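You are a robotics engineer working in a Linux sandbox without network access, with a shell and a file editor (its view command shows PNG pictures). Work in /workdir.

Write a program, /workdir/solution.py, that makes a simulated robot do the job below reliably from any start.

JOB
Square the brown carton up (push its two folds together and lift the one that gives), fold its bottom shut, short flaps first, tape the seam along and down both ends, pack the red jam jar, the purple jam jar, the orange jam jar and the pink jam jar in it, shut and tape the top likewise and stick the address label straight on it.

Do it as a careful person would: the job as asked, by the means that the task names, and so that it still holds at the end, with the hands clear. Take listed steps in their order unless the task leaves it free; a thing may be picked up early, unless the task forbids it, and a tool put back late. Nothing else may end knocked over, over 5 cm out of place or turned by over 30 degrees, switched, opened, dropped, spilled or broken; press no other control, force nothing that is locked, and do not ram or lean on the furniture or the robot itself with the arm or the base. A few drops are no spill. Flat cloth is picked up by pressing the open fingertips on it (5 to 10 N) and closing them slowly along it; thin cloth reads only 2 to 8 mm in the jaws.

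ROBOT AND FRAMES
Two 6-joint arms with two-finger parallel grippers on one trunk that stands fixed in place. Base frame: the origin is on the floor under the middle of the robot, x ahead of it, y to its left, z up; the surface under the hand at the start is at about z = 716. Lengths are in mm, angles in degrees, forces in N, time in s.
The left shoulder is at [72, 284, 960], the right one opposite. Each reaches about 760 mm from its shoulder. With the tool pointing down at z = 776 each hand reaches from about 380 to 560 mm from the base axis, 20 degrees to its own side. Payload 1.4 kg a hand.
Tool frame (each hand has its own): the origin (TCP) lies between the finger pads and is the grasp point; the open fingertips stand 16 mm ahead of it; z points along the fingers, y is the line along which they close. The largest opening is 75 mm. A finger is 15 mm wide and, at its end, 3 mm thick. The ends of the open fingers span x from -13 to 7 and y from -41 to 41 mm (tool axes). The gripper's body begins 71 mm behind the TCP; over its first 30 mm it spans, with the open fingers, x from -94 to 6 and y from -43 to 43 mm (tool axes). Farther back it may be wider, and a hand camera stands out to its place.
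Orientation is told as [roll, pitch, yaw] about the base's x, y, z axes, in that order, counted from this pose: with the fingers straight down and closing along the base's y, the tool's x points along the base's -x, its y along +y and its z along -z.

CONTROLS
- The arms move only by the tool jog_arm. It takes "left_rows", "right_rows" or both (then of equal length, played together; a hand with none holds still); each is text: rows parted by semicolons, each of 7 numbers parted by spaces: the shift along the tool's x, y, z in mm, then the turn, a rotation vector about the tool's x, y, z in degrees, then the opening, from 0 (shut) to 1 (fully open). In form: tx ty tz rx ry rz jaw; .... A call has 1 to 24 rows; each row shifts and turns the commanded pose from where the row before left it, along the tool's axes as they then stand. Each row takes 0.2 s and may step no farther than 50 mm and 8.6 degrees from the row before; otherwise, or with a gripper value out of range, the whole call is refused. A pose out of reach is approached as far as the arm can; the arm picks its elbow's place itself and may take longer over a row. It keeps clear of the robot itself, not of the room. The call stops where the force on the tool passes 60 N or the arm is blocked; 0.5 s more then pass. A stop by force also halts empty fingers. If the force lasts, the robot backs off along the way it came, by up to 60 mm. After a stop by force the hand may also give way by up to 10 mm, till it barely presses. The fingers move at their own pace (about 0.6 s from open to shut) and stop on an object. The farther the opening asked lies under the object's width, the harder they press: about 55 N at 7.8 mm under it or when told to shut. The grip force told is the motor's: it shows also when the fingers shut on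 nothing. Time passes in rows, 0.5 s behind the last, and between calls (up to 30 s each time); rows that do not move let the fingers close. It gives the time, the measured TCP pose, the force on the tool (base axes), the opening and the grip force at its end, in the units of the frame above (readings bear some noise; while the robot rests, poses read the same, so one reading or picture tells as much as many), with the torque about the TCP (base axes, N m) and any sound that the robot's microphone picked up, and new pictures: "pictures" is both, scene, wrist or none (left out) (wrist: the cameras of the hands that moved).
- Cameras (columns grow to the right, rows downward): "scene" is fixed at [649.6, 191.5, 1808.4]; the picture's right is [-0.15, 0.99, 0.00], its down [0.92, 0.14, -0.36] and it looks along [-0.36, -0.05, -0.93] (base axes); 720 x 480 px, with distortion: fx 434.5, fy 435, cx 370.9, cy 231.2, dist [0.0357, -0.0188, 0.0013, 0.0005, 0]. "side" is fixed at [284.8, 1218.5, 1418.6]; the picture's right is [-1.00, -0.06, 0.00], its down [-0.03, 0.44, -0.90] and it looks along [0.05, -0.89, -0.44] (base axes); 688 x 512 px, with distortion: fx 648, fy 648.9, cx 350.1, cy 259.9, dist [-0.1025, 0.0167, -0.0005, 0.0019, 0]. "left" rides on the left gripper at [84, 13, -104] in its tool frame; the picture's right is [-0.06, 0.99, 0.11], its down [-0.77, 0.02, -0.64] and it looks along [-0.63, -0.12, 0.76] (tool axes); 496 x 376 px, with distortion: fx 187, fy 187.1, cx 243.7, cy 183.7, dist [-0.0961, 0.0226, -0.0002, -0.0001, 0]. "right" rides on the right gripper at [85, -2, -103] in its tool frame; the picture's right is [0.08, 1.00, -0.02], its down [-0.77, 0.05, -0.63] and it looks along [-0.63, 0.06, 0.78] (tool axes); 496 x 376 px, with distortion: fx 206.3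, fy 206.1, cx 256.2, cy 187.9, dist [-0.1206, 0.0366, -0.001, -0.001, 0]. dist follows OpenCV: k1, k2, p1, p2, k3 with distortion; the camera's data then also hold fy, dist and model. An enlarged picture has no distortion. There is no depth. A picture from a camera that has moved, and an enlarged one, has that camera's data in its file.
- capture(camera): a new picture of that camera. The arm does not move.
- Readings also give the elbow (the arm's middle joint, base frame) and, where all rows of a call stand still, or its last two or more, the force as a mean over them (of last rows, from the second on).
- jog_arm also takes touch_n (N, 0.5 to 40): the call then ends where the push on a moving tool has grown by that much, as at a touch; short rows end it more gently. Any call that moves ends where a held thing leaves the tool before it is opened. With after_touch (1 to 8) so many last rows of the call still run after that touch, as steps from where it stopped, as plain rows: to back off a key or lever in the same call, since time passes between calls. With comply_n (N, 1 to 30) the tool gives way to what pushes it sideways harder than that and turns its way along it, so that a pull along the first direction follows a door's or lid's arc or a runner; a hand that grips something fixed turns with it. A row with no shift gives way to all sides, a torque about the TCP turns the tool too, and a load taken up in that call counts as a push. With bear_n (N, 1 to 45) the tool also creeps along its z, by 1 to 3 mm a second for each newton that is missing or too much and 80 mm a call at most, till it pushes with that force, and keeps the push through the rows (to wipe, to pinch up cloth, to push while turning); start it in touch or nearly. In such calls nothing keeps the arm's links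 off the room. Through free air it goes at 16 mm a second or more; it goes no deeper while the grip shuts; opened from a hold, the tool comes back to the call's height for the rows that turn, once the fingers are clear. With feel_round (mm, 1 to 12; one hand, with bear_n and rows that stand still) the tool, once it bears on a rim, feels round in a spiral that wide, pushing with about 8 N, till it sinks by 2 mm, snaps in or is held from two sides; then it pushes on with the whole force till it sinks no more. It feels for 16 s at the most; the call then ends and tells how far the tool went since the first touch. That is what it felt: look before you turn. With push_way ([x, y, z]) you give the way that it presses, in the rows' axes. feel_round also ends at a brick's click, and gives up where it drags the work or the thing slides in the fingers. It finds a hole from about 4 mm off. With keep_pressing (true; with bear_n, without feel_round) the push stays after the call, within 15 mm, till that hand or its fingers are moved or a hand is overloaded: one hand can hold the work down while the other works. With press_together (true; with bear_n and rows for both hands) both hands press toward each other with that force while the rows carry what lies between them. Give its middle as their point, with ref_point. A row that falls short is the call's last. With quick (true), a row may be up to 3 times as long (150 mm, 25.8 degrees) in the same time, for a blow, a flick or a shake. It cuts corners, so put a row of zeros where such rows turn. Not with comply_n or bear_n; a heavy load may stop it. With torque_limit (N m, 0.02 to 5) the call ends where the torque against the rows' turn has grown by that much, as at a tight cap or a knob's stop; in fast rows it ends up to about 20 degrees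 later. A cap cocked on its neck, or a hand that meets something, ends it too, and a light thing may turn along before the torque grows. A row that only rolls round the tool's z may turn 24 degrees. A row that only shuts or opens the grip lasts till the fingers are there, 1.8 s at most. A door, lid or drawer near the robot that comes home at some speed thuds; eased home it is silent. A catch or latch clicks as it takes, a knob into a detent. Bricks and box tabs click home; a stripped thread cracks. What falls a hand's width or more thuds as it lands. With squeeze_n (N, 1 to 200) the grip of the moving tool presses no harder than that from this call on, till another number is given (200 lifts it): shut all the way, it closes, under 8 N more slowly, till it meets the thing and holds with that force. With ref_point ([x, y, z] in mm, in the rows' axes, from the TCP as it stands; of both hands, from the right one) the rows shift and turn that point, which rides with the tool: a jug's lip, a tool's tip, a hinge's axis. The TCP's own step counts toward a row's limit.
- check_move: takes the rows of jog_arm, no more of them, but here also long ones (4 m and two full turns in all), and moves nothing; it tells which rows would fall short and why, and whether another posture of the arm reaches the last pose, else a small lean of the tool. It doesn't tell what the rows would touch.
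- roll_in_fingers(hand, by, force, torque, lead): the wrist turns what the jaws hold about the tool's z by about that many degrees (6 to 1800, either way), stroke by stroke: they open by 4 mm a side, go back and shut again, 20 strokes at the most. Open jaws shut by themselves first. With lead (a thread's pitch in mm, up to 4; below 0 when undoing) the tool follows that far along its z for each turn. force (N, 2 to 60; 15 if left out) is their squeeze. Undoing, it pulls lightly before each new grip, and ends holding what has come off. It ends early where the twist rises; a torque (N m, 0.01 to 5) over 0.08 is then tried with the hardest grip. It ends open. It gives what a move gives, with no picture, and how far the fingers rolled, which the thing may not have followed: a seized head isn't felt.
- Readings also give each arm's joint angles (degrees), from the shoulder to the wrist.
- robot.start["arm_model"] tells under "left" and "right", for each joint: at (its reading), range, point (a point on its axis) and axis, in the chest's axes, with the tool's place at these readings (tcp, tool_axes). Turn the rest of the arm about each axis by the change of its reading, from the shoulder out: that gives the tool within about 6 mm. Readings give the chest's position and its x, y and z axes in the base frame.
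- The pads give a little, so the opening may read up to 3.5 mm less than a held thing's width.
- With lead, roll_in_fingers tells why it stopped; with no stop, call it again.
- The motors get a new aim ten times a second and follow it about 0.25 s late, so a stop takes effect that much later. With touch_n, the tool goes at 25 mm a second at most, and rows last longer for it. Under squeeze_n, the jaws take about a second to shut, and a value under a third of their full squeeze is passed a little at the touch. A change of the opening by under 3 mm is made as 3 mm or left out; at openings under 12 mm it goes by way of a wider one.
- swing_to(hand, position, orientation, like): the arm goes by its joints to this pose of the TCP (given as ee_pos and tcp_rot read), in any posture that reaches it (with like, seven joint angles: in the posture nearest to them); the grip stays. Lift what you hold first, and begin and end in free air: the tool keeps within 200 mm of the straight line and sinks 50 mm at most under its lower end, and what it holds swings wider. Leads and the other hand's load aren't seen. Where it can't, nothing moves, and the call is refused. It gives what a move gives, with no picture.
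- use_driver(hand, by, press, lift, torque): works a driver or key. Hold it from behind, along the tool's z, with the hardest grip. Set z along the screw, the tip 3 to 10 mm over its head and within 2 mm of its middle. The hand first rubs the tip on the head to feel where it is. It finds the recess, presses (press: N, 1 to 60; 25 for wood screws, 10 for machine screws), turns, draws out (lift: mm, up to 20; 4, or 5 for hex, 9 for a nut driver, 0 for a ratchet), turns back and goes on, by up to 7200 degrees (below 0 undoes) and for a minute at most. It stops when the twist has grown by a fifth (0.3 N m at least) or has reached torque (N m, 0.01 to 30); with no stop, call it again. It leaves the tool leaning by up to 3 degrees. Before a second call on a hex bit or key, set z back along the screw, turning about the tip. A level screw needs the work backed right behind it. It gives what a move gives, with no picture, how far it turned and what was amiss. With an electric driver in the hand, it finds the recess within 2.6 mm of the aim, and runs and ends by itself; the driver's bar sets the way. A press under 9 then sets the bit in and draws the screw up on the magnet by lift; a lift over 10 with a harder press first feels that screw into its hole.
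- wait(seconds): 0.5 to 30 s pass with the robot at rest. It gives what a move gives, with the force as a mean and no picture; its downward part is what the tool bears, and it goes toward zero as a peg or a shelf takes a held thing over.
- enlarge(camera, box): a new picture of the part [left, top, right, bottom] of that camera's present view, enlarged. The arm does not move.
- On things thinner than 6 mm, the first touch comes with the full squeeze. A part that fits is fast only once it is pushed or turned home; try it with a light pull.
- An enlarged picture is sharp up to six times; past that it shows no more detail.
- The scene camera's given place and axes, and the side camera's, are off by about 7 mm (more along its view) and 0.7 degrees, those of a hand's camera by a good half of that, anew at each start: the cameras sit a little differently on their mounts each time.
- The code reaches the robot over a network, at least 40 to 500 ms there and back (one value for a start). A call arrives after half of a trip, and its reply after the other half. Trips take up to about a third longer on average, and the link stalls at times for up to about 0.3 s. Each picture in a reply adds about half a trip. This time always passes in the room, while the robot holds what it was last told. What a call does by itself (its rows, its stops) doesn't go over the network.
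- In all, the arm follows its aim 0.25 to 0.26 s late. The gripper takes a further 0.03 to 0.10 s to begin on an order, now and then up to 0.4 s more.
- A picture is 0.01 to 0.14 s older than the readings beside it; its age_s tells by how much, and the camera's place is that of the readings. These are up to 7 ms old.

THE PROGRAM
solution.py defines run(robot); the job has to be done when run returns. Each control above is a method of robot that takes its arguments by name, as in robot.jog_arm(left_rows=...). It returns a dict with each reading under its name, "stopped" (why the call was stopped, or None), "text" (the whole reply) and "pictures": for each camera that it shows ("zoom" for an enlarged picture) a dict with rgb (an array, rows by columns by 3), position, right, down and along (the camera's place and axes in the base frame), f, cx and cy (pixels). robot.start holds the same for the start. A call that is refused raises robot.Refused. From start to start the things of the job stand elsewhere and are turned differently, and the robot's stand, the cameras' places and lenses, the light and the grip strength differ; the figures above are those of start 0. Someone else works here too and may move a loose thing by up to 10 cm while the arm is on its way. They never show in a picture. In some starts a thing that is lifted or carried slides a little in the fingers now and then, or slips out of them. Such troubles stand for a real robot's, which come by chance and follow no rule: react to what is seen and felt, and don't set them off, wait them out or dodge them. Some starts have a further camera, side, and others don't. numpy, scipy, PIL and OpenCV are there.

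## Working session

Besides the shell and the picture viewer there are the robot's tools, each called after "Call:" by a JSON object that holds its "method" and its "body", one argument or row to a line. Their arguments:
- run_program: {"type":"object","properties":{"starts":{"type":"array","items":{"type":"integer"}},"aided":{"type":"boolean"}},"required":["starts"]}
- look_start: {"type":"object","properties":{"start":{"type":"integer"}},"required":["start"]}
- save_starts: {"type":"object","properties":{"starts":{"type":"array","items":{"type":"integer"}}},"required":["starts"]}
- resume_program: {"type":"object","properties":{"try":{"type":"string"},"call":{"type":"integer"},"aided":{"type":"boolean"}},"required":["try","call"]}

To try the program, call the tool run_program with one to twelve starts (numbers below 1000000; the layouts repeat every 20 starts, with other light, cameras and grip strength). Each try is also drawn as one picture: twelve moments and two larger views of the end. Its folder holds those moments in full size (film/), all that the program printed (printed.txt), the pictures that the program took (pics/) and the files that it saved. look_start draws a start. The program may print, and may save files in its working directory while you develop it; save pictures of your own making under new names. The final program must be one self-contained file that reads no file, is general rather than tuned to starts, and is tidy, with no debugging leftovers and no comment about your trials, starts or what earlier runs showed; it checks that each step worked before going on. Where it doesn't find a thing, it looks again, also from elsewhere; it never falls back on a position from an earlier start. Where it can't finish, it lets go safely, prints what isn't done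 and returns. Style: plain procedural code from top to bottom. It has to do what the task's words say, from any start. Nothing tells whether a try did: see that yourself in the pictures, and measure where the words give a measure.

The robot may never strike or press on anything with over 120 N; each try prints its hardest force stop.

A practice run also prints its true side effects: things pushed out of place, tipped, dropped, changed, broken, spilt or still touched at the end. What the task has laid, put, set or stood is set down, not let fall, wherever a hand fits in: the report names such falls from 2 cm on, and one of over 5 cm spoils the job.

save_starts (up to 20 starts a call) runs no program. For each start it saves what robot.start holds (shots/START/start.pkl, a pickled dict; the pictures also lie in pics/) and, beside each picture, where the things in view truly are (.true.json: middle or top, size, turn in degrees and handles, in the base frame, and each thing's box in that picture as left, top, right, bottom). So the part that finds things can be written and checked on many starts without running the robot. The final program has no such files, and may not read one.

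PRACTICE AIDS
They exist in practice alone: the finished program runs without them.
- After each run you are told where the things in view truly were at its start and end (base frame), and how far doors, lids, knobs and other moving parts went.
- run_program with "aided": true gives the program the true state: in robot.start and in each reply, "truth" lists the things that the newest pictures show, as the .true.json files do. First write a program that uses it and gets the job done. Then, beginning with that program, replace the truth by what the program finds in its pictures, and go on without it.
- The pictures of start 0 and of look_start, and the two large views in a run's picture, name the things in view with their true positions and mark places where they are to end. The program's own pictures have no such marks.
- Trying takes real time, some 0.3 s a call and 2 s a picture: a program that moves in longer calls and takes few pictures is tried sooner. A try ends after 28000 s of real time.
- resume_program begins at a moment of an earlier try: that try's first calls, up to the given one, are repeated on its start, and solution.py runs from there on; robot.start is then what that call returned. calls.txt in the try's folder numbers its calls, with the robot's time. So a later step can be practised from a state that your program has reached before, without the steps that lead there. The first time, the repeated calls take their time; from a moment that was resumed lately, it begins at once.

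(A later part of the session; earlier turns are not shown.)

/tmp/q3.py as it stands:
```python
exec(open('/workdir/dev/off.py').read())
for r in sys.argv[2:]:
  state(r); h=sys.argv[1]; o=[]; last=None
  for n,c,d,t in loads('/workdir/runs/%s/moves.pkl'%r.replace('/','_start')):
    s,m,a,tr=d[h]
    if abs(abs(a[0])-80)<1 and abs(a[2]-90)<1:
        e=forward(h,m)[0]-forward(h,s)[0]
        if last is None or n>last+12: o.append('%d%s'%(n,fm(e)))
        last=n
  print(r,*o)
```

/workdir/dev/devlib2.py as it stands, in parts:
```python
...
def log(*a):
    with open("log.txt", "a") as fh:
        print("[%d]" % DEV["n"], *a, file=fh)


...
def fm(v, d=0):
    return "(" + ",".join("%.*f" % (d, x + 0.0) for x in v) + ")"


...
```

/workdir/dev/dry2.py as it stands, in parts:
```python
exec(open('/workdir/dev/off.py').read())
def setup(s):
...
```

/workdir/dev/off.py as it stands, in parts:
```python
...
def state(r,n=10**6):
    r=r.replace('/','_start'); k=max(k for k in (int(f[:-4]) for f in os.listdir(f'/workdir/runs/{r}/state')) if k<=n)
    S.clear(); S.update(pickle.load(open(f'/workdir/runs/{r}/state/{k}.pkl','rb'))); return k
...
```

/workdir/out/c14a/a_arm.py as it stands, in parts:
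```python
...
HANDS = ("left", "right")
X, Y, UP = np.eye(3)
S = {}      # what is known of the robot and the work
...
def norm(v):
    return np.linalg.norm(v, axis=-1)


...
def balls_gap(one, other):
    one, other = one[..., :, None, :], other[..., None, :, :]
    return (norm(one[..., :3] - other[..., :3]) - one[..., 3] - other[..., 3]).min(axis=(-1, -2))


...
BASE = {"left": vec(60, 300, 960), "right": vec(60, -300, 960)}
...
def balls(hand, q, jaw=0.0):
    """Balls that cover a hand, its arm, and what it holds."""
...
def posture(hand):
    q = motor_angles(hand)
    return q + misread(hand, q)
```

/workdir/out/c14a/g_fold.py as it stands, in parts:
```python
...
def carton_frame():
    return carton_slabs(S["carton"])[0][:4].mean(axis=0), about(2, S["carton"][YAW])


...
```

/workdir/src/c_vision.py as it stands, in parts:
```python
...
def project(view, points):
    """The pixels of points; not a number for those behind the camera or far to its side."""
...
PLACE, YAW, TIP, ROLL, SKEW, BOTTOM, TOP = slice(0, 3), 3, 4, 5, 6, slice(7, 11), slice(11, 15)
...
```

```bash
cd /workdir && sed -i "s/e=forward(h,m)\[0\]-forward(h,s)\[0\]/e=rotvec(forward(h,m)[1]@forward(h,s)[1].T)/; s/fm(e))/fm(e,1))/" /tmp/q3.py && python3 /tmp/q3.py left 090/57 090/59; python3 /tmp/q3.py right 090/59; grep -c . runs/090_start59/calls.txt; tail -1 runs/090_start59/calls.txt; grep -n swing_to runs/090_start{59,42,44,60}/calls.txt; cat dev/v.py
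```

```text
090/57 2(-0.5,0.2,-0.4) 57(-0.3,0.0,-0.2) 389(-0.2,0.0,-0.1) 413(-0.5,0.1,0.1) 447(0.0,0.2,-0.5) 480(-0.2,0.1,-0.4) 515(-0.1,0.3,-0.3)
090/59 2(0.1,-0.1,0.1) 57(-0.1,0.1,-0.2) 119(0.1,0.2,-0.3) 275(0.7,-0.1,0.0) 299(0.3,0.1,-0.1) 332(0.1,0.2,-0.2) 368(-0.3,0.0,-0.2) 401(0.2,0.3,-0.4) 562(-0.1,0.1,-0.1) 594(0.3,0.2,-0.1)
090/59 2(0.2,0.1,0.4) 57(-0.1,-0.2,0.2) 299(0.8,-0.1,-0.2) 332(0.3,-0.0,-0.1) 366(0.2,0.1,0.2) 401(0.5,-0.2,-0.4) 427(0.3,-0.0,0.2) 562(0.3,0.2,0.3) 602(0.3,-0.0,0.4)
606
606 1246.2 s enlarge
runs/090_start42/calls.txt:303:303 586.4 s swing_to
runs/090_start60/calls.txt:395:395 812.8 s swing_to
runs/090_start60/calls.txt:396:396 813.8 s swing_to
# usage: v.py cols width run:call[,call...] ...   (montage of kept views -> out/a.png)
import sys,glob,pickle,cv2
from PIL import Image,ImageDraw
cols,w=int(sys.argv[1]),int(sys.argv[2]); ims=[]
for a in sys.argv[3:]:
    r,cs=a.split(':'); r=r.replace('/','_start')
    for c in cs.split(','):
        for f in glob.glob('/workdir/runs/%s/views/%03d_*'%(r,int(c))):
            i=Image.fromarray(cv2.imdecode(pickle.load(open(f,'rb'))['rgb'],1)); i=i.resize((w,int(i.height*w/i.width)),Image.LANCZOS)
            ImageDraw.Draw(i).text((3,3),r+' '+c,fill=(255,255,0)); ims.append(i)
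rows=[ims[k:k+cols] for k in range(0,len(ims),cols)]; hs=[max(i.height for i in r) for r in rows]
M=Image.new('RGB',(w*cols,sum(hs)))
for j,r in enumerate(rows):
    for k,i in enumerate(r): M.paste(i,(k*w,sum(hs[:j])))
M.save('/workdir/out/a.png')
```

```bash
cd /workdir && ls runs/090_start57/views | awk -F_ '$1>=225 && $1<=300 || $1>=636 && $1<=692' | tr '\n' ' '; cat > dev/vz.py <<'E'
# usage: vz.py cols width half run:call[,call...] ...   (crops of kept views round the carton -> out/a.png)
exec(open('/workdir/dev/off.py').read())
from PIL import ImageDraw
cols,w,half=map(int,sys.argv[1:4]); ims=[]
for a in sys.argv[4:]:
    r,cs=a.split(':')
    for c in cs.split(','):
        state(r,int(c))
        for f in glob.glob('/workdir/runs/%s/views/%03d_*'%(r.replace('/','_start'),int(c))):
            v=pickle.load(open(f,'rb')); i=Image.fromarray(cv2.imdecode(v['rgb'],1)); v['rgb']=np.array(i)
            m=carton_frame()[0]+40*UP; u=project(v,np.array([m,m+half*Y,m+half*X])); u=u[0] if isinstance(u,tuple) else u; h=max(norm(u[1:,:2]-u[0,:2])); x,y=u[0][:2]
            i=i.crop((int(x-h),int(y-h),int(x+h),int(y+h))).resize((w,w),Image.LANCZOS)
            ImageDraw.Draw(i).text((3,3),r+' '+c,fill=(255,255,0)); ims.append(i)
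rows=[ims[k:k+cols] for k in range(0,len(ims),cols)]
M=Image.new('RGB',(w*cols,w*len(rows)))
for j,r in enumerate(rows):
    for k,i in enumerate(r): M.paste(i,(k*w,j*w))
M.save('/workdir/out/a.png')
E
grep -n "^def " src/c_vision.py | tr '\n' ' '
```

```text
231_scene.pkl 235_scene.pkl 242_scene.pkl 249_scene.pkl 257_left.pkl 258_scene.pkl 260_scene.pkl 261_scene.pkl 266_left.pkl 273_scene.pkl 285_scene.pkl 286_left.pkl 287_right.pkl 288_scene.pkl 289_left.pkl 290_right.pkl 291_scene.pkl 292_left.pkl 293_right.pkl 294_scene.pkl 295_left.pkl 296_right.pkl 297_scene.pkl 298_left.pkl 299_right.pkl 636_left.pkl 644_scene.pkl 651_scene.pkl 659_scene.pkl 664_scene.pkl 672_left.pkl 673_scene.pkl 675_scene.pkl 676_scene.pkl 681_left.pkl 690_scene.pkl 5:def look(robot, camera, around=None, reach=250.0): 22:def camera_pose(view): 34:def develop(view): 51:def table_grid(xs, ys, height=0.0): 55:def project(view, points): 66:def sample(image, pixels): 72:def hidden(view, points, spare=3.0): 80:def in_sight(view, points): 87:def brown(hues): 91:def card(hues): 95:def green(hues): 99:def red(hues): 103:def yellow(hues): 107:def white(hues): 117:def from_above(view, colour, height=0.0): 123:def stamp(shape, yaw, reach): 129:def oblong(x, y, length, width): 133:def best_match(seen, shape, yaws, reach): 144:def pierced(view, points, slabs): 153:def covered(view, slabs, spare=4.0): 159:def on_slabs(slabs, which, local): 163:def outline_marks(view, colour, slabs, reach): 196:def misfit(view, slabs, marks): 202:def fit(views, colour, model, guess, doubt, reaches): 234:def carton_axes(numbers): 238:def carton_slabs(numbers): 255:def upper_face(numbers): 261:def find_flat_carton(view): 281:def joined(*parts): 285:def slab(middle, A, half): 289:def disc(middle, radius, A=np.eye(3)): 293:def lying(place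, height): 298:def gun_red(middle, A): 302:def gun_boxes(place): 307:def find_gun(robot, view): 320:def find_label(robot, view, height=FEEDER_HEIGHT, around=None): 333:def feeder_boxes(place): 338:def tray_boxes(place): 342:def find_tray(_, view): 353:def find_lids(view, around, reach, height, radii=np.arange(21, 28, 0.5), clearness=0.48): 373:def largest_patch(mask): 381:def find_placard(view, known): 394:def find_cloth(view): 402:def find_bench(): 410:def distance_inside(mask): 415:def on_map(chart, points): 420:def find_table(view): 
```

```bash
cd /workdir && python3 dev/vz.py 4 380 220 090/57:231,235,249,258,273,285,644,664
```

```text
Traceback (most recent call last):
  File "/workdir/dev/vz.py", line 11, in <module>
    m=carton_frame()[0]+40*UP; u=project(v,np.array([m,m+half*Y,m+half*X])); u=u[0] if isinstance(u,tuple) else u; h=max(norm(u[1:,:2]-u[0,:2])); x,y=u[0][:2]
                                 ~~~~~~~^^^^^^^^^^^^^^^^^^^^^^^^^^^^^^^^^^^
  File "/workdir/src/c_vision.py", line 57, in project
    d = (points - view["eye"]) @ view["axes"]
                  ~~~~^^^^^^^
KeyError: 'eye'
```

View /workdir/out/a.png

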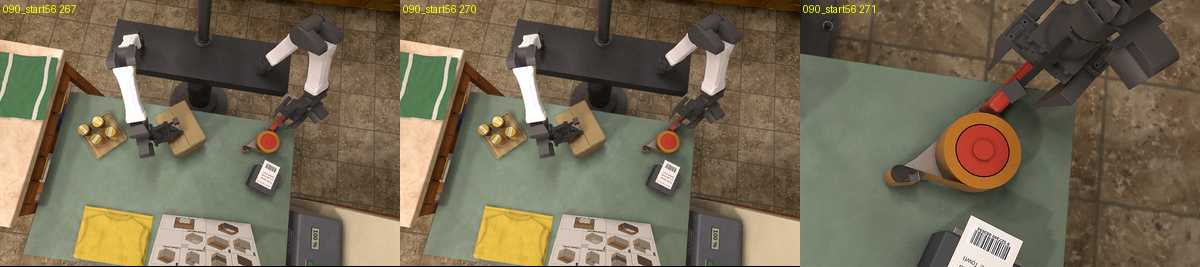

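```bash
cd /workdir && sed -i "s/v\['rgb'\]=np.array(i)/v['rgb']=np.array(i); develop(v)/" dev/vz.py && python3 dev/vz.py 4 380 220 090/57:231,235,249,258,273,285,644,664
```

```text
(no output)
```

View /workdir/out/a.png

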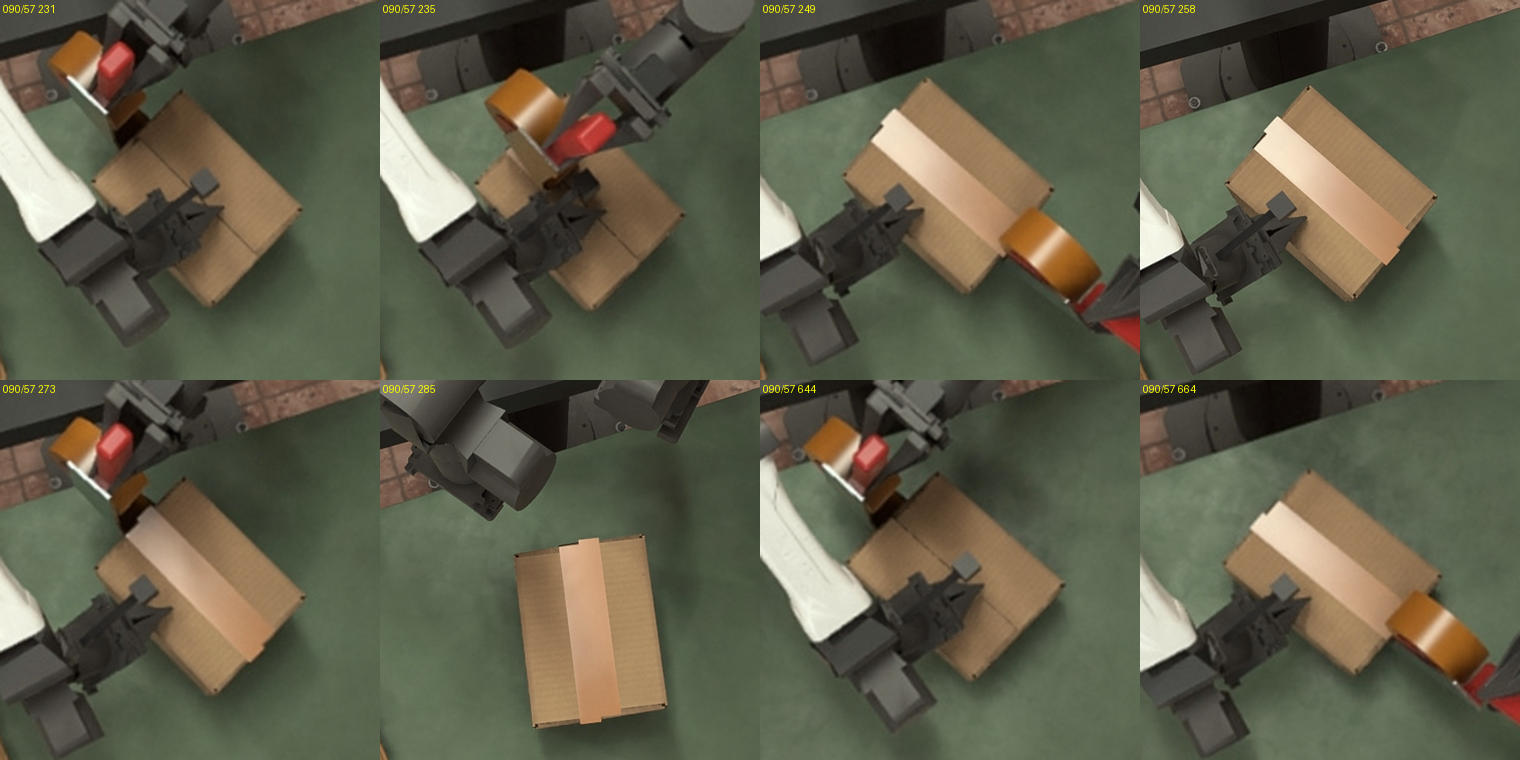

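```bash
cd /workdir && ls runs/090_start57/film; ls runs/090_start57/views | awk -F_ '$1>=300 && $1<=390' | tr '\n' ' '; python3 dev/vz.py 4 380 150 090/57:258,286,287,673
```

```text
00_0s.png
01_313s.png
02_661s.png
03_1128s.png
04_1241s.png
05_1438s.png
06_1594s.png
07_1761s.png
08_1818s.png
09_1869s.png
10_1901s.png
11_1982s.png
301_scene.pkl 302_left.pkl 303_right.pkl 308_scene.pkl 309_left.pkl 310_right.pkl 312_scene.pkl 313_left.pkl 314_right.pkl 317_scene.pkl 318_left.pkl 322_scene.pkl 325_scene.pkl 329_scene.pkl 330_left.pkl 331_scene.pkl 333_scene.pkl 334_scene.pkl 339_left.pkl 345_scene.pkl 348_scene.pkl 356_scene.pkl 361_scene.pkl 369_left.pkl 372_scene.pkl 373_left.pkl 374_right.pkl 376_scene.pkl 377_left.pkl 378_right.pkl 386_scene.pkl 387_left.pkl 388_right.pkl 
```

View /workdir/out/a.png

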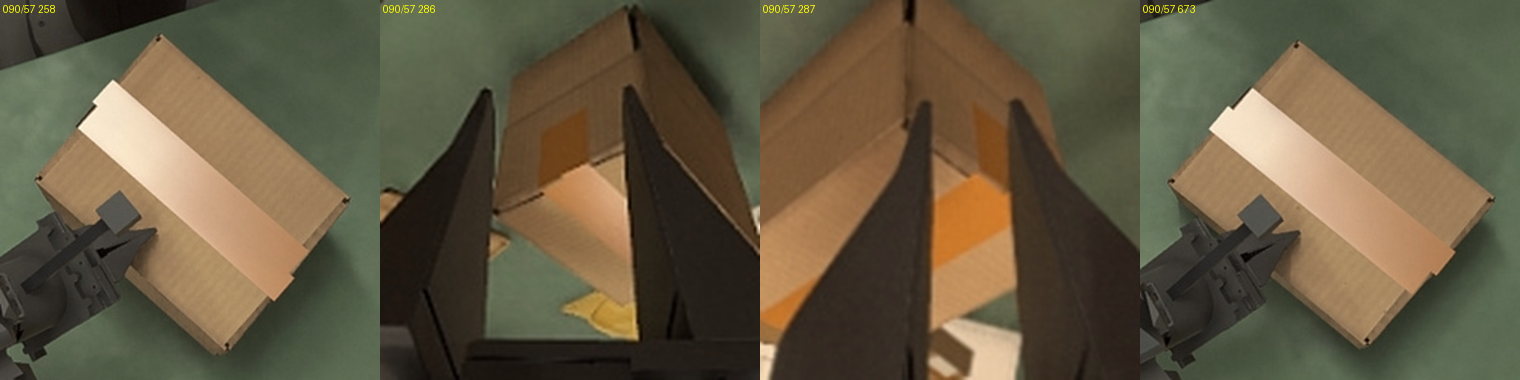

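```bash
cd /workdir && cat > dev/snd.py <<'E'
import glob,re,sys,collections
C=collections.defaultdict(list)
for f in sorted(sum((glob.glob('/workdir/runs/%s_start*/log.txt'%p) for p in sys.argv[1:]),[])):
    s=None
    for l in open(f):
        if '@ taken' in l: s=''; n=l.split()[0]
        if s is None: continue
        if 'heard:' in l: s+=''.join(w.strip()[0] for w in l.split('heard:')[1].split(','))
        for t in ('press','half','wall','cut'):
            if '@ '+t in l: s+='|'
        if 'TROUBLE' in l: s+='T'
        if '@ laid' in l or 'TROUBLE' in l:
            if '|' in s: C[re.sub(r'(\|r*s)[rs]*\|[rs]*$',r'\1|',s)].append(f.split('/')[3].replace('_start','/')[1:]+n)
            s=None
for s,v in sorted(C.items(),key=lambda x:-len(x[1])): print(len(v),s,max(len(p) for p in s.replace('|','').split('s')),*v[-3:])
E
python3 dev/snd.py '08[3-9]' 090
```

```text
6 r|rrrr|rrrrrrr|rs| 13 90/54[240] 90/59[227] 90/60[739]
5 r|rrr|rrrrrrr|rs| 12 90/45[520] 90/55[281] 90/60[453]
4 r|rrrr|rrrrrr|rs| 12 89/38[517] 89/43[222] 89/43[505]
3 |rrrrr|rrrrrr|rs| 12 86/23[222] 87/32[224] 89/45[267]
3 r|rrrrr|rrrrr|rs| 12 87/32[517] 87/40[238] 89/38[239]
2 r|rrrrr|rrrrrr|rs| 13 89/42[577] 89/50[534]
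2 r|rrrr|rrrrrrr|rrs| 14 90/42[657] 90/59[509]
2 |rT 2 90/57[266] 90/60[283]
2 r|srrT 3 90/57[770] 90/57[965]
1 r|s| 1 87/40[499]
1 r|rrT 4 87/40[528]
1 r|rrrr|rrrrr|rs| 11 89/45[228]
1 |T 1 89/45[548]
1 rsr|srrrrrr|rrrT 10 89/45[613]
1 rsr|srrrrrr|rrT 9 89/45[679]
1 r|rrr|rrrrrr|rs| 11 90/42[360]
1 r|rrrr|rrrrrrrr|rs| 14 90/43[373]
1 r|rrr|rrrrrrrr|rs| 13 90/44[222]
1 r|rrr|rrrrrrr|rrs| 13 90/55[557]
1 || 0 90/56[240]
1 |rrrrr|rrrrr|rs| 11 90/57[224]
1 |rrr|rrrrrrrr|rs| 12 90/57[339]
1 r|srrrrr|rrrrrr|rs| 12 90/57[636]
1 r|srrrrr|rrrrr|rs| 11 90/57[681]
1 |rrr|rsr|rrs| 4 90/57[725]
1 r|srrrT 4 90/57[849]
1 r|srrrrr|rrrrrr|rrs| 13 90/57[919]
1 |rsrrrrr|rrrrsr|rs| 9 90/57[1051]
1 rr|rsrrrr|rrrrsr|rrs| 8 90/57[1100]
1 |rsrrsT 2 90/57[1149]
1 |rrrrr|rrrsr|rs| 8 90/60[240]
1 |rrrrr|rrrrrr|rs|T 12 90/60[362]
```

```bash
cd /workdir && cat dev/ed.py; cat /tmp/g.py; cat dev/dr; cat dev/whole.txt; grep -n "GUN_BALLS =" -B3 -A3 src/c_vision.py; grep -n "def check_tracks" -A22 dev/devlib2.py
```

```text
import glob
def F(k): return glob.glob('/workdir/src/%s_*.py'%k)[0] if len(k)==1 else '/workdir/'+k
def rep(k,a,b,n=1):
    s=open(F(k)).read(); assert s.count(a)>=1 and (n==0 or s.count(a)==n),(k,a,s.count(a)); open(F(k),'w').write(s.replace(a,b))
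def fn(k,name,text):
    "replace (or delete) a top-level function"
    import re
    s=open(F(k)).read(); m=re.search(r'^def %s\(.*?(?=^\S|\Z)'%name,s,re.S|re.M); assert m,name
    tail=s[m.end():]; body=text.strip('\n')
    open(F(k),'w').write((s[:m.start()]+(body+'\n\n\n' if body else '')+tail).rstrip('\n')+'\n')
exec(open('/workdir/dev/off.py').read())
import glob
def gap(q):
    one,two=(balls(h,q[h],0 if h=='right' else .29)-(*S["base"][h][0]-BASE[h],0) for h in HANDS)
    D=norm(one[:34,None,:3]-two[None,:34,:3])-one[:34,None,3]-two[None,:34,3]; D[:19,:19]=999
    return round(D.min()),tuple(int(k) for k in np.unravel_index(D.argmin(),D.shape))
for r in ['090/%d'%s for s in (42,43,44,45,54,55,57,59,60,56)]:
    L=open('/workdir/runs/%s/log.txt'%r.replace('/','_start')).read().split('\n'); o=[]; last=0
    for l in L:
        if 'meet the other' in l and '>>' in l or '@ press' in l:
            n=int(l[1:l.index(']')])
            if n-last>3:
                state(r,n); m,A=carton_frame()
                o.append(('M' if 'meet' in l else '')+str(n)+':%d%s'%gap(S['sent'])+fm(np.r_[m[:2],S['carton'][YAW]]-S['spot']))
            last=n
    print(r,fm(S['spot']),' '.join(o[:5]).replace(', ',','))
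#!/bin/bash
cd /workdir
(python3 dev/dry2.py "$(cat $1)" "range(0,10)" > /tmp/o1 2>&1 &  python3 dev/dry2.py "$(cat $1)" "range(10,20)" > /tmp/o2 2>&1; wait); cat /tmp/o1 /tmp/o2 | cut -c1-${2:-400}
overview=lambda r: swing(r,aside("left"),aside("right"))
check_label=lambda r:None
find_label=lambda *a:None
is_shut=lambda r: watch_carton(r) or True
tape_ran=lambda: S["heard"].append("snap") or True
tell_fold=peek; lag_of=lambda f,o: 0*X
def fold(robot,frame,anchor,folder,k,goal,force): work(robot,frame,*[[anchor,folder(a,2)] for a in sweep(flap(k),goal)]); note_flap(k,goal)
get_to_know_arms=take_stock=lambda r:None
def square(robot):
    drag_flat(robot); open_folds(robot); set_creases(robot); S["carton"][SKEW]=90; note_carton(S["carton"])
def gg(place,t):
    o=[]
    for up in (0,40,75):
        h,pt,R,j,_,at=moved(lying(place,GUN_HEIGHT+up),gun_grasp(t,1.0))[0]; o+=[min(box_gap(balls(h,joints(h,pt,R),1),*b) for b in S["things"]["carton"])]
    return "g%.0f"%min(o)
for st in (look_round,ready_gun,square,stand_up,shut_and_tape,turn_over,shut_and_tape,return_gun,stick_label):
    LOG.append('|'+st.__name__[:3])
    if st is ready_gun: LOG.append(gg(S["gun"],False))
    if st is return_gun: LOG.append(gg(S["gun's home"],False))
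    st(robot)
    if st is stand_up: note_carton(resting(lying(S["spot"], ON_FLAPS)[0], (S["spot"][2], 90, 0), 90, 0, S["carton"][TOP]))
    if st is turn_over: S["things"].pop("jars")
LOG[:]=[re.sub(r'\d+ / \d+ |!! |\[0\]|\[\d+\](?=pi)','',l) for l in LOG if not re.search(r"HANDS.* -(8|9|10|11|12)$|lean . ([89]|1[0-7])$|lag|label g|off|feeler|flat \(",l)]
272-
273-# In the tape gun's own axes: x from the handle to the nose, z up as it lies, counted from the middle of the tape's width.
274-GUN_HEIGHT, HUB, HANDLE, ROLLER = 25.0, vec(37, 11, 0), vec(-91, -17, 0), vec(142, -48, 0)
275:GUN_BALLS = np.array([(x, -17, 0, 17) for x in range(-145, -20, 24)] + [(37 + 27 * cos(k), 11 + 27 * sin(k), 2, 30) for k in range(0, 360, 45)]
276-                     + [(-25, -20, -8, 20), (70, -42, -8, 20), (105, -25, 0, 24), (128, -52, 0, 25), (138, -42, 0, 22)], float)
277-FEEDER_HEIGHT, TRAY_FLOOR = 75.0, 5.5
278-JAR_SHAPE = 2.84       # a jar's height over its lid's radius
92:def check_tracks(tracks):
93-    DEV["tracks"] = {h: t[:, :6].astype(np.float32) for h, t in tracks.items()}
94-    B = {h: balls(h, tracks[h][:, 6:12], tracks[h][-1, 12]) if h in tracks else balls(h, S["aim"][h][:6], S["aim"][h][6]) for h in HANDS}
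95-    for h, t in tracks.items():
96-        if DEV.get("lean" + h, 0) > DEV.get("tell lean", 7): log("   ~lean", h[0], DEV["lean" + h])
97-        DEV["lean" + h] = 0
98-        m = margin(t[1:, :6])
99-        if m.min() <= 0:
100-            log("   !! LIMIT", h, m.argmin(), "/", len(t), t[1 + m.argmin(), 6:12])
101-        g = box_gap(B[h], *beam(h))
102-        if g.min() < 1:
103-            log("   !! BEAM", h, g.argmin(), "/", len(t), round(g.min()))
104-    g = balls_gap(B["left"], B["right"])
105-    if g.min() < -8:
106-        log("   !! HANDS", g.argmin(), "/", len(g), round(g.min()))
107-    g = arms_gap([(h, tracks[h][:, 6:12], tracks[h][-1, 12]) if h in tracks else (h, S["aim"][h][:6], S["aim"][h][6]) for h in HANDS])
108-    if g.min() < 10:
109-        log("   !! ARMS", g.argmin(), "/", len(g), round(g.min()))
110-
111-
112-def truth(name):
113-    for t in DEV["truth"]:
114-        if t["name"] == name:
```

```bash
cd /workdir && for s in 42 43; do dev/l 090 0 $s | grep -n "TROUBLE\|spot\|stopped\|meet" | cut -c1-170; done
```

```text
6:[61] spot (450,20,36) 26
61:[196] TROUBLE the long flap has slipped from the finger shut_and_tape:2189 fold_flaps:1737
96:[292]    >> left hand out of reach, approached as far as the arm can: row 10 (row 10: the arm would meet the other arm; short by 6.0 mm and 1.0 degrees)
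98:[293]    >> left hand out of reach, approached as far as the arm can: row 1 (row 1: the arm would meet the other arm; short by 13.0 mm and 2.0 degrees)
101:[294]    >> left hand out of reach, approached as far as the arm can: row 1 (row 1: the arm would meet the other arm; short by 9.0 mm and 1.0 degrees)
103:[295]    >> left hand out of reach, approached as far as the arm can: row 1 (row 1: the arm would meet the other arm; short by 16.0 mm and 2.0 degrees)
105:[296]    >> left hand out of reach, approached as far as the arm can: row 1 (row 1: the arm would meet the other arm; short by 23.0 mm and 3.0 degrees)
106:[296] TROUBLE row 1 (row 1: the arm would meet the other arm; short by 23.0 mm and 3.0 degrees) shut_and_tape:2190 tape_seam:1878 tape_near_half:1841 home_in:1164 wor
6:[61] spot (400,-30,36) 29
78:[235]    >> left hand out of reach, approached as far as the arm can: row 5 (row 5: the arm would meet the other arm; short by 6.0 mm and 0.0 degrees)
79:[236]    >> left hand out of reach, approached as far as the arm can: row 1 (row 1: the arm would meet the other arm; short by 14.0 mm and 1.0 degrees)
80:[237]    >> left hand out of reach, approached as far as the arm can: row 1 (row 1: the arm would meet the other arm; short by 22.0 mm and 2.0 degrees)
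81:[237] TROUBLE row 1 (row 1: the arm would meet the other arm; short by 22.0 mm and 2.0 degrees) shut_and_tape:2190 tape_seam:1878 tape_near_half:1841 home_in:1153 work
101:[310]    >> left hand out of reach, approached as far as the arm can: row 4 (row 4: the arm would meet the other arm; short by 5.0 mm and 0.0 degrees)
102:[311]    >> left hand out of reach, approached as far as the arm can: row 1 (row 1: the arm would meet the other arm; short by 12.0 mm and 1.0 degrees)
103:[312]    >> left hand out of reach, approached as far as the arm can: row 1 (row 1: the arm would meet the other arm; short by 20.0 mm and 2.0 degrees)
104:[312] TROUBLE row 1 (row 1: the arm would meet the other arm; short by 20.0 mm and 2.0 degrees) shut_and_tape:2190 tape_seam:1878 tape_near_half:1841 home_in:1153 wor
296:[734]    >> stopped in row 1 (left hand): the force on the tool passed its limit at 60 N (the readings are from after the stop); the commanded pose is now the measure
297:[734] TROUBLE stopped in row 1 (left hand): the force on the tool passed its limit at 60 N (the readings are from after the stop); the commanded pose is now the measu
```

```bash
cd /workdir && cat > /tmp/g.py <<'E'
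exec(open('/workdir/dev/off.py').read())
def gap(q,sl):
    one,two=(balls(h,q[h],0 if h=='right' else .29)-(*S["base"][h][0]-BASE[h],0) for h in HANDS)
    D=norm(one[sl,None,:3]-two[None,19:34,:3])-one[sl,None,3]-two[None,19:34,3]
    return '%d(%d,%d)'%(round(D.min()),*np.unravel_index(D.argmin(),D.shape))
for r in ['090/%d'%s for s in (42,43,44,45,55,59)]:
    L=open('/workdir/runs/%s/log.txt'%r.replace('/','_start')).read().split('\n'); o=[]; last=0
    for l in L:
        if 'meet the other' in l and '>>' in l or '@ press' in l:
            n=int(l[1:l.index(']')])
            if n-last>3:
                state(r,n); m,A=carton_frame()
                o.append(('M' if 'meet' in l else '')+str(n)+' '+gap(S['sent'],slice(34))+' gun '+gap(S['sent'],slice(34,99))+' real %d'%balls_gap(balls('left',posture('left'))[34:],balls('right',posture('right'))[19:])+fm(np.r_[m[:2],S['carton'][YAW]]-S['spot']))
            last=n
    print(r,fm(S['spot']),' | '.join(o[:5]).replace(', ',','))
E
python3 /tmp/g.py; dev/f 090 43 3 12 4; cat src/j_label.py
```

```text
090/42 (450,20,36) M292 -1(4,7) gun -30(8,9) real 24(-5,8,4) | 366 35(4,7) gun 16(9,7) real 43(-6,12,1) | 663 40(4,7) gun 37(3,7) real 40(-0,4,-1)
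090/43 (400,-30,36) M235 12(4,7) gun -1(9,9) real 33(-13,3,2) | M310 10(4,7) gun -5(9,9) real 33(-3,-0,1) | 380 33(7,7) gun 24(2,7) real 28(5,5,1) | 670 41(7,7) gun 16(0,7) real 41(7,5,0)
090/44 (410,-40,32) 227 35(4,7) gun 25(2,7) real 34(-8,1,-3) | 532 48(7,7) gun 22(1,7) real 49(-0,-0,-1)
090/45 (420,10,32) 243 39(4,7) gun 36(9,7) real 55(-9,8,-1) | 525 45(4,7) gun 37(2,7) real 59(-2,-2,-1)
090/55 (450,30,36) 287 34(4,7) gun 22(9,7) real 52(-11,10,1) | 563 33(4,7) gun 32(3,7) real 45(-1,1,-0)
090/59 (450,30,32) 233 31(4,7) gun 10(9,7) real 51(-15,6,2) | 515 29(4,7) gun 32(14,7) real 50(-4,0,2)
[701] gun (563.9,420.9,-68.5) 0.80 0.93
[706] @ taken gun (559,416,782) y-69 t2 in hand (7,-3,-7)
[713] @ laid gun (353,214,755) y-3 t0 g59.8 ['snap', 'rip', 'snap']
[713] ===== 13 stick the label on 2678
[717] see 3 (362,36,780) y36 sk90 (90,90,89,90) (0.92)
[721] label (367.3,367.4,-12.8) 0.91 1.00
[721] label grasp (30,1) take 62: 20 lay (-1,34) 20
[724] label (653.8,155.0,76.5) 0.66 0.45
[727] label (367.3,367.4,-12.8) 0.90 1.00
[731] @ under (368,367,802) y0 t0 [801.0, 802.0] L(348,363,67) F(-2,0,2) g73 R(118,-623,304) F(0,1,1) g0
[733] @ lifted (369,367,805) y0 t0 [801.0, 809.0] L(326,368,78) F(-4,-2,6) g22 R(118,-623,304) F(0,1,1) g0
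[734] >> stopped in row 1 (left hand): the force on the tool passed its limit at 60 N (the readings are from after the stop); the commanded pose is no
[734] TROUBLE stopped in row 1 (left hand): the force on the tool passed its limit at 60 N (the readings are from after the stop); the commanded pose 
[743] see 3 (362,35,780) y36 t91 r0 sk89 (90,90,89,90) (0.88)
[747] label (365.7,363.3,-10.5) 0.92 1.00
[747] label grasp (30,1) take 62: 20 lay (-1,34) 20


# ---------------------------------------------------------------- the label

# The label's frame lies at its middle, with x from its free end into the feeder.

def label_pinch(bearing, side, tilt, jaw):
    """The left hand's fingers over and under the label's free end, which they bend up by a tilt."""
    way, bend = vec(cos(bearing), sin(bearing), 0), about(1, tilt)
    point = bend @ vec(-5 - 9 * abs(way[1]), -18 * way[1], 0) - 34 * X
    return [hold("left", point, bend @ axes(way, side * np.cross(way, UP)), jaw, at=vec(-3, 0, 14))]


def label_taking(bearing, side, tilt):
    """The pinch as it comes to the label, as its lower finger lifts the label's end, and as it peels the label off."""
    below = 23 * vec(cos(tilt) - 1, 0, -sin(tilt)) + 37 * vec(sin(tilt), 0, cos(tilt)) - 10 * UP
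    lifting = [shifted(label_pinch(bearing, side, tilt, 0.3 + 0.7 * part), part * below)[0] for part in np.linspace(1, 0, 11)]
    peeling = [shifted(label_pinch(bearing, side, max(tilt, least), 0.0), vec(x, 0, z))[0] for x, z, least in ((6, 45, 30), (25, 125, 45))]
    return shifted(lifting[:1], vec(-8, 0, 15), 30) + shifted(lifting[:1], -8 * X, 25) + lifting + peeling


def label_laying(bearing, side, tilt):
    """The pinch as it comes down with the label's hanging end first, and as it leaves."""
    pinch, freed = (label_pinch(bearing, side, tilt, jaw) for jaw in (0.0, 0.15))
    landing = [shifted(pinch, vec(x, 0, z))[0] for x, z in ((40, 115), (40, 72), (18, 48), (6, 24), (1, 7))]
    return landing + shifted(freed, 7 * UP, 30) + shifted(freed, 70 * UP, 35)


def label_presser(x, force):
    """The right hand's fingertips on the label, told in the carton's axes."""
    return [hold("right", vec(x, 20, ON_BOTTOM), lean(vec(0.6, 1, 0), 35, -X), 0.0, -UP * force)]


def label_spot(end):
    """Where the label goes, with its free end toward the robot (1) or away from it (-1)."""
    middle, A = carton_frame()
    return middle + A @ vec(0, 22, ON_BOTTOM), A * (end, end, 1)


def see_label(robot):
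    S["label"] = search(robot, "label", find_label, "left")
    S["things"]["feeder"] = feeder_boxes(S["label"])
    return lying(S["label"], FEEDER_HEIGHT)


def label_grasp():
    """The holds for taking and for laying the label that leave most room, and which way round it is laid."""
    def taking(bearing, side, tilt):
        holds = label_taking(bearing, side, tilt)
        return min(ease(moved(lying(S["label"], FEEDER_HEIGHT), holds), ("feeder",)), 20) - tilt / 4, holds, tilt

    def laying(bearing, side, tilt, end):
        holds = label_laying(bearing, side, tilt)
        pair = moved(label_spot(end), holds[-2:-1]) + moved(carton_frame(), label_presser(30 * end, 0))
        gap = balls_gap(*[balls(hand, joints(hand, point - R @ at, R)) for hand, point, R, _, _, at in pair])
        return min(ease(moved(label_spot(end), holds)), gap - 10, 20) - tilt / 4, holds, end, tilt

    options = [(max((taking(*grasp, tilt) for tilt in range(14, 70, 6)), key=lambda one: one[0]),
                max((laying(*grasp, *way) for way in grid((34, 42, 50, 58), (1, -1))), key=lambda one: one[0]), grasp)
               for grasp in grid(np.arange(-60, 70, 10), (1, -1))]
    take, lay, grasp = max(options, key=lambda option: option[0][0] + option[1][0] - abs(option[2][0]) / 15)
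    log("label grasp", fm(grasp), "take %d: %.0f" % (take[2], take[0] + take[2] / 4), "lay", fm(lay[2:]), "%.0f" % (lay[0] + lay[3] / 4))  #DEV
    return take[1], *lay[1:3]


def check_label(robot):
    view, (middle, A) = overview(robot), see_standing(robot, (), HANDS)
    peek_label(robot, "done", (middle, A))  #DEV
    place = search(robot, "label", lambda robot, view: find_label(robot, view, 2 * ON_BOTTOM, middle), "left", view)
    corners = (placed(place, grid((-57, 57), (-38, 38), [0], [0]))[:, :3] - middle) @ A
    if (np.abs(corners) > HALF_BULK).any() or abs(wrap(place[2] - S["carton"][YAW], 180)) > 8:
        raise Trouble("the label is not straight on the carton")


def stick_label(robot):
    """Peels the label off by its free end, lays it along the seam and dabs it down."""
    watch_carton(robot)
    see_standing(robot)
    overview(robot)
    frame = see_label(robot)
    taking, laying, end = label_grasp()
    frame = approach(robot, frame, taking[:1], see_label)
    home_in(robot, frame, taking[1:2])
    work(robot, frame, taking[2:3], step=8)
    peek_label(robot, "under")  #DEV
    work(robot, frame, taking[3:-2], step=8)
    peek_label(robot, "lifted")  #DEV
    grip(robot, 0.0)
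    peek_label(robot, "shut")  #DEV
    work(robot, frame, taking[-2:], step=5)
    peek_label(robot, "up")  #DEV
    _, _, R, *_, at = laying[0]
    take_up(frame, laying[-3:-2], np.array([(*at + middle @ R, 45) for middle in (vec(20, 0, -20), vec(40, 0, -55))]))
    frame = approach(robot, label_spot(end), laying[:1], lambda robot: see_standing(robot, ()) and label_spot(end))
    missed = find_label(robot, look(robot, "scene"))
    if missed is not None and norm((missed - S["label"])[:2]) < 40:
        let_loose("left")
        raise Trouble("the label was missed")
    home_in(robot, frame, laying[:1])
    peek_label(robot, "over", frame)  #DEV
    work(robot, frame, laying[1:-2], step=6)
    let_loose("left")
    peek_label(robot, "laid", frame)  #DEV
    reach(robot, carton_frame(), shifted(label_presser(30 * end, 0), 50 * UP))
    work(robot, carton_frame(), label_presser(30 * end, 0), label_presser(30 * end, 6), step=8)
    grip(robot, 0.15)
    work(robot, frame, laying[-2:], step=6)
    peek_label(robot, "back", frame)  #DEV
    swing(robot, aside("left"))
    work(robot, carton_frame(), label_presser(30 * end, 0), shifted(label_presser(30 * end, 0), 20 * UP), step=8)
    for x in end * vec(50, 10, -15, -35, -50):
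        hover = shifted(label_presser(x, 0), 20 * UP)
        work(robot, carton_frame(), hover, label_presser(x, 0), label_presser(x, 6), label_presser(x, 0), hover, step=8)
    work(robot, carton_frame(), shifted(hover, 50 * UP))
    check_label(robot)
```

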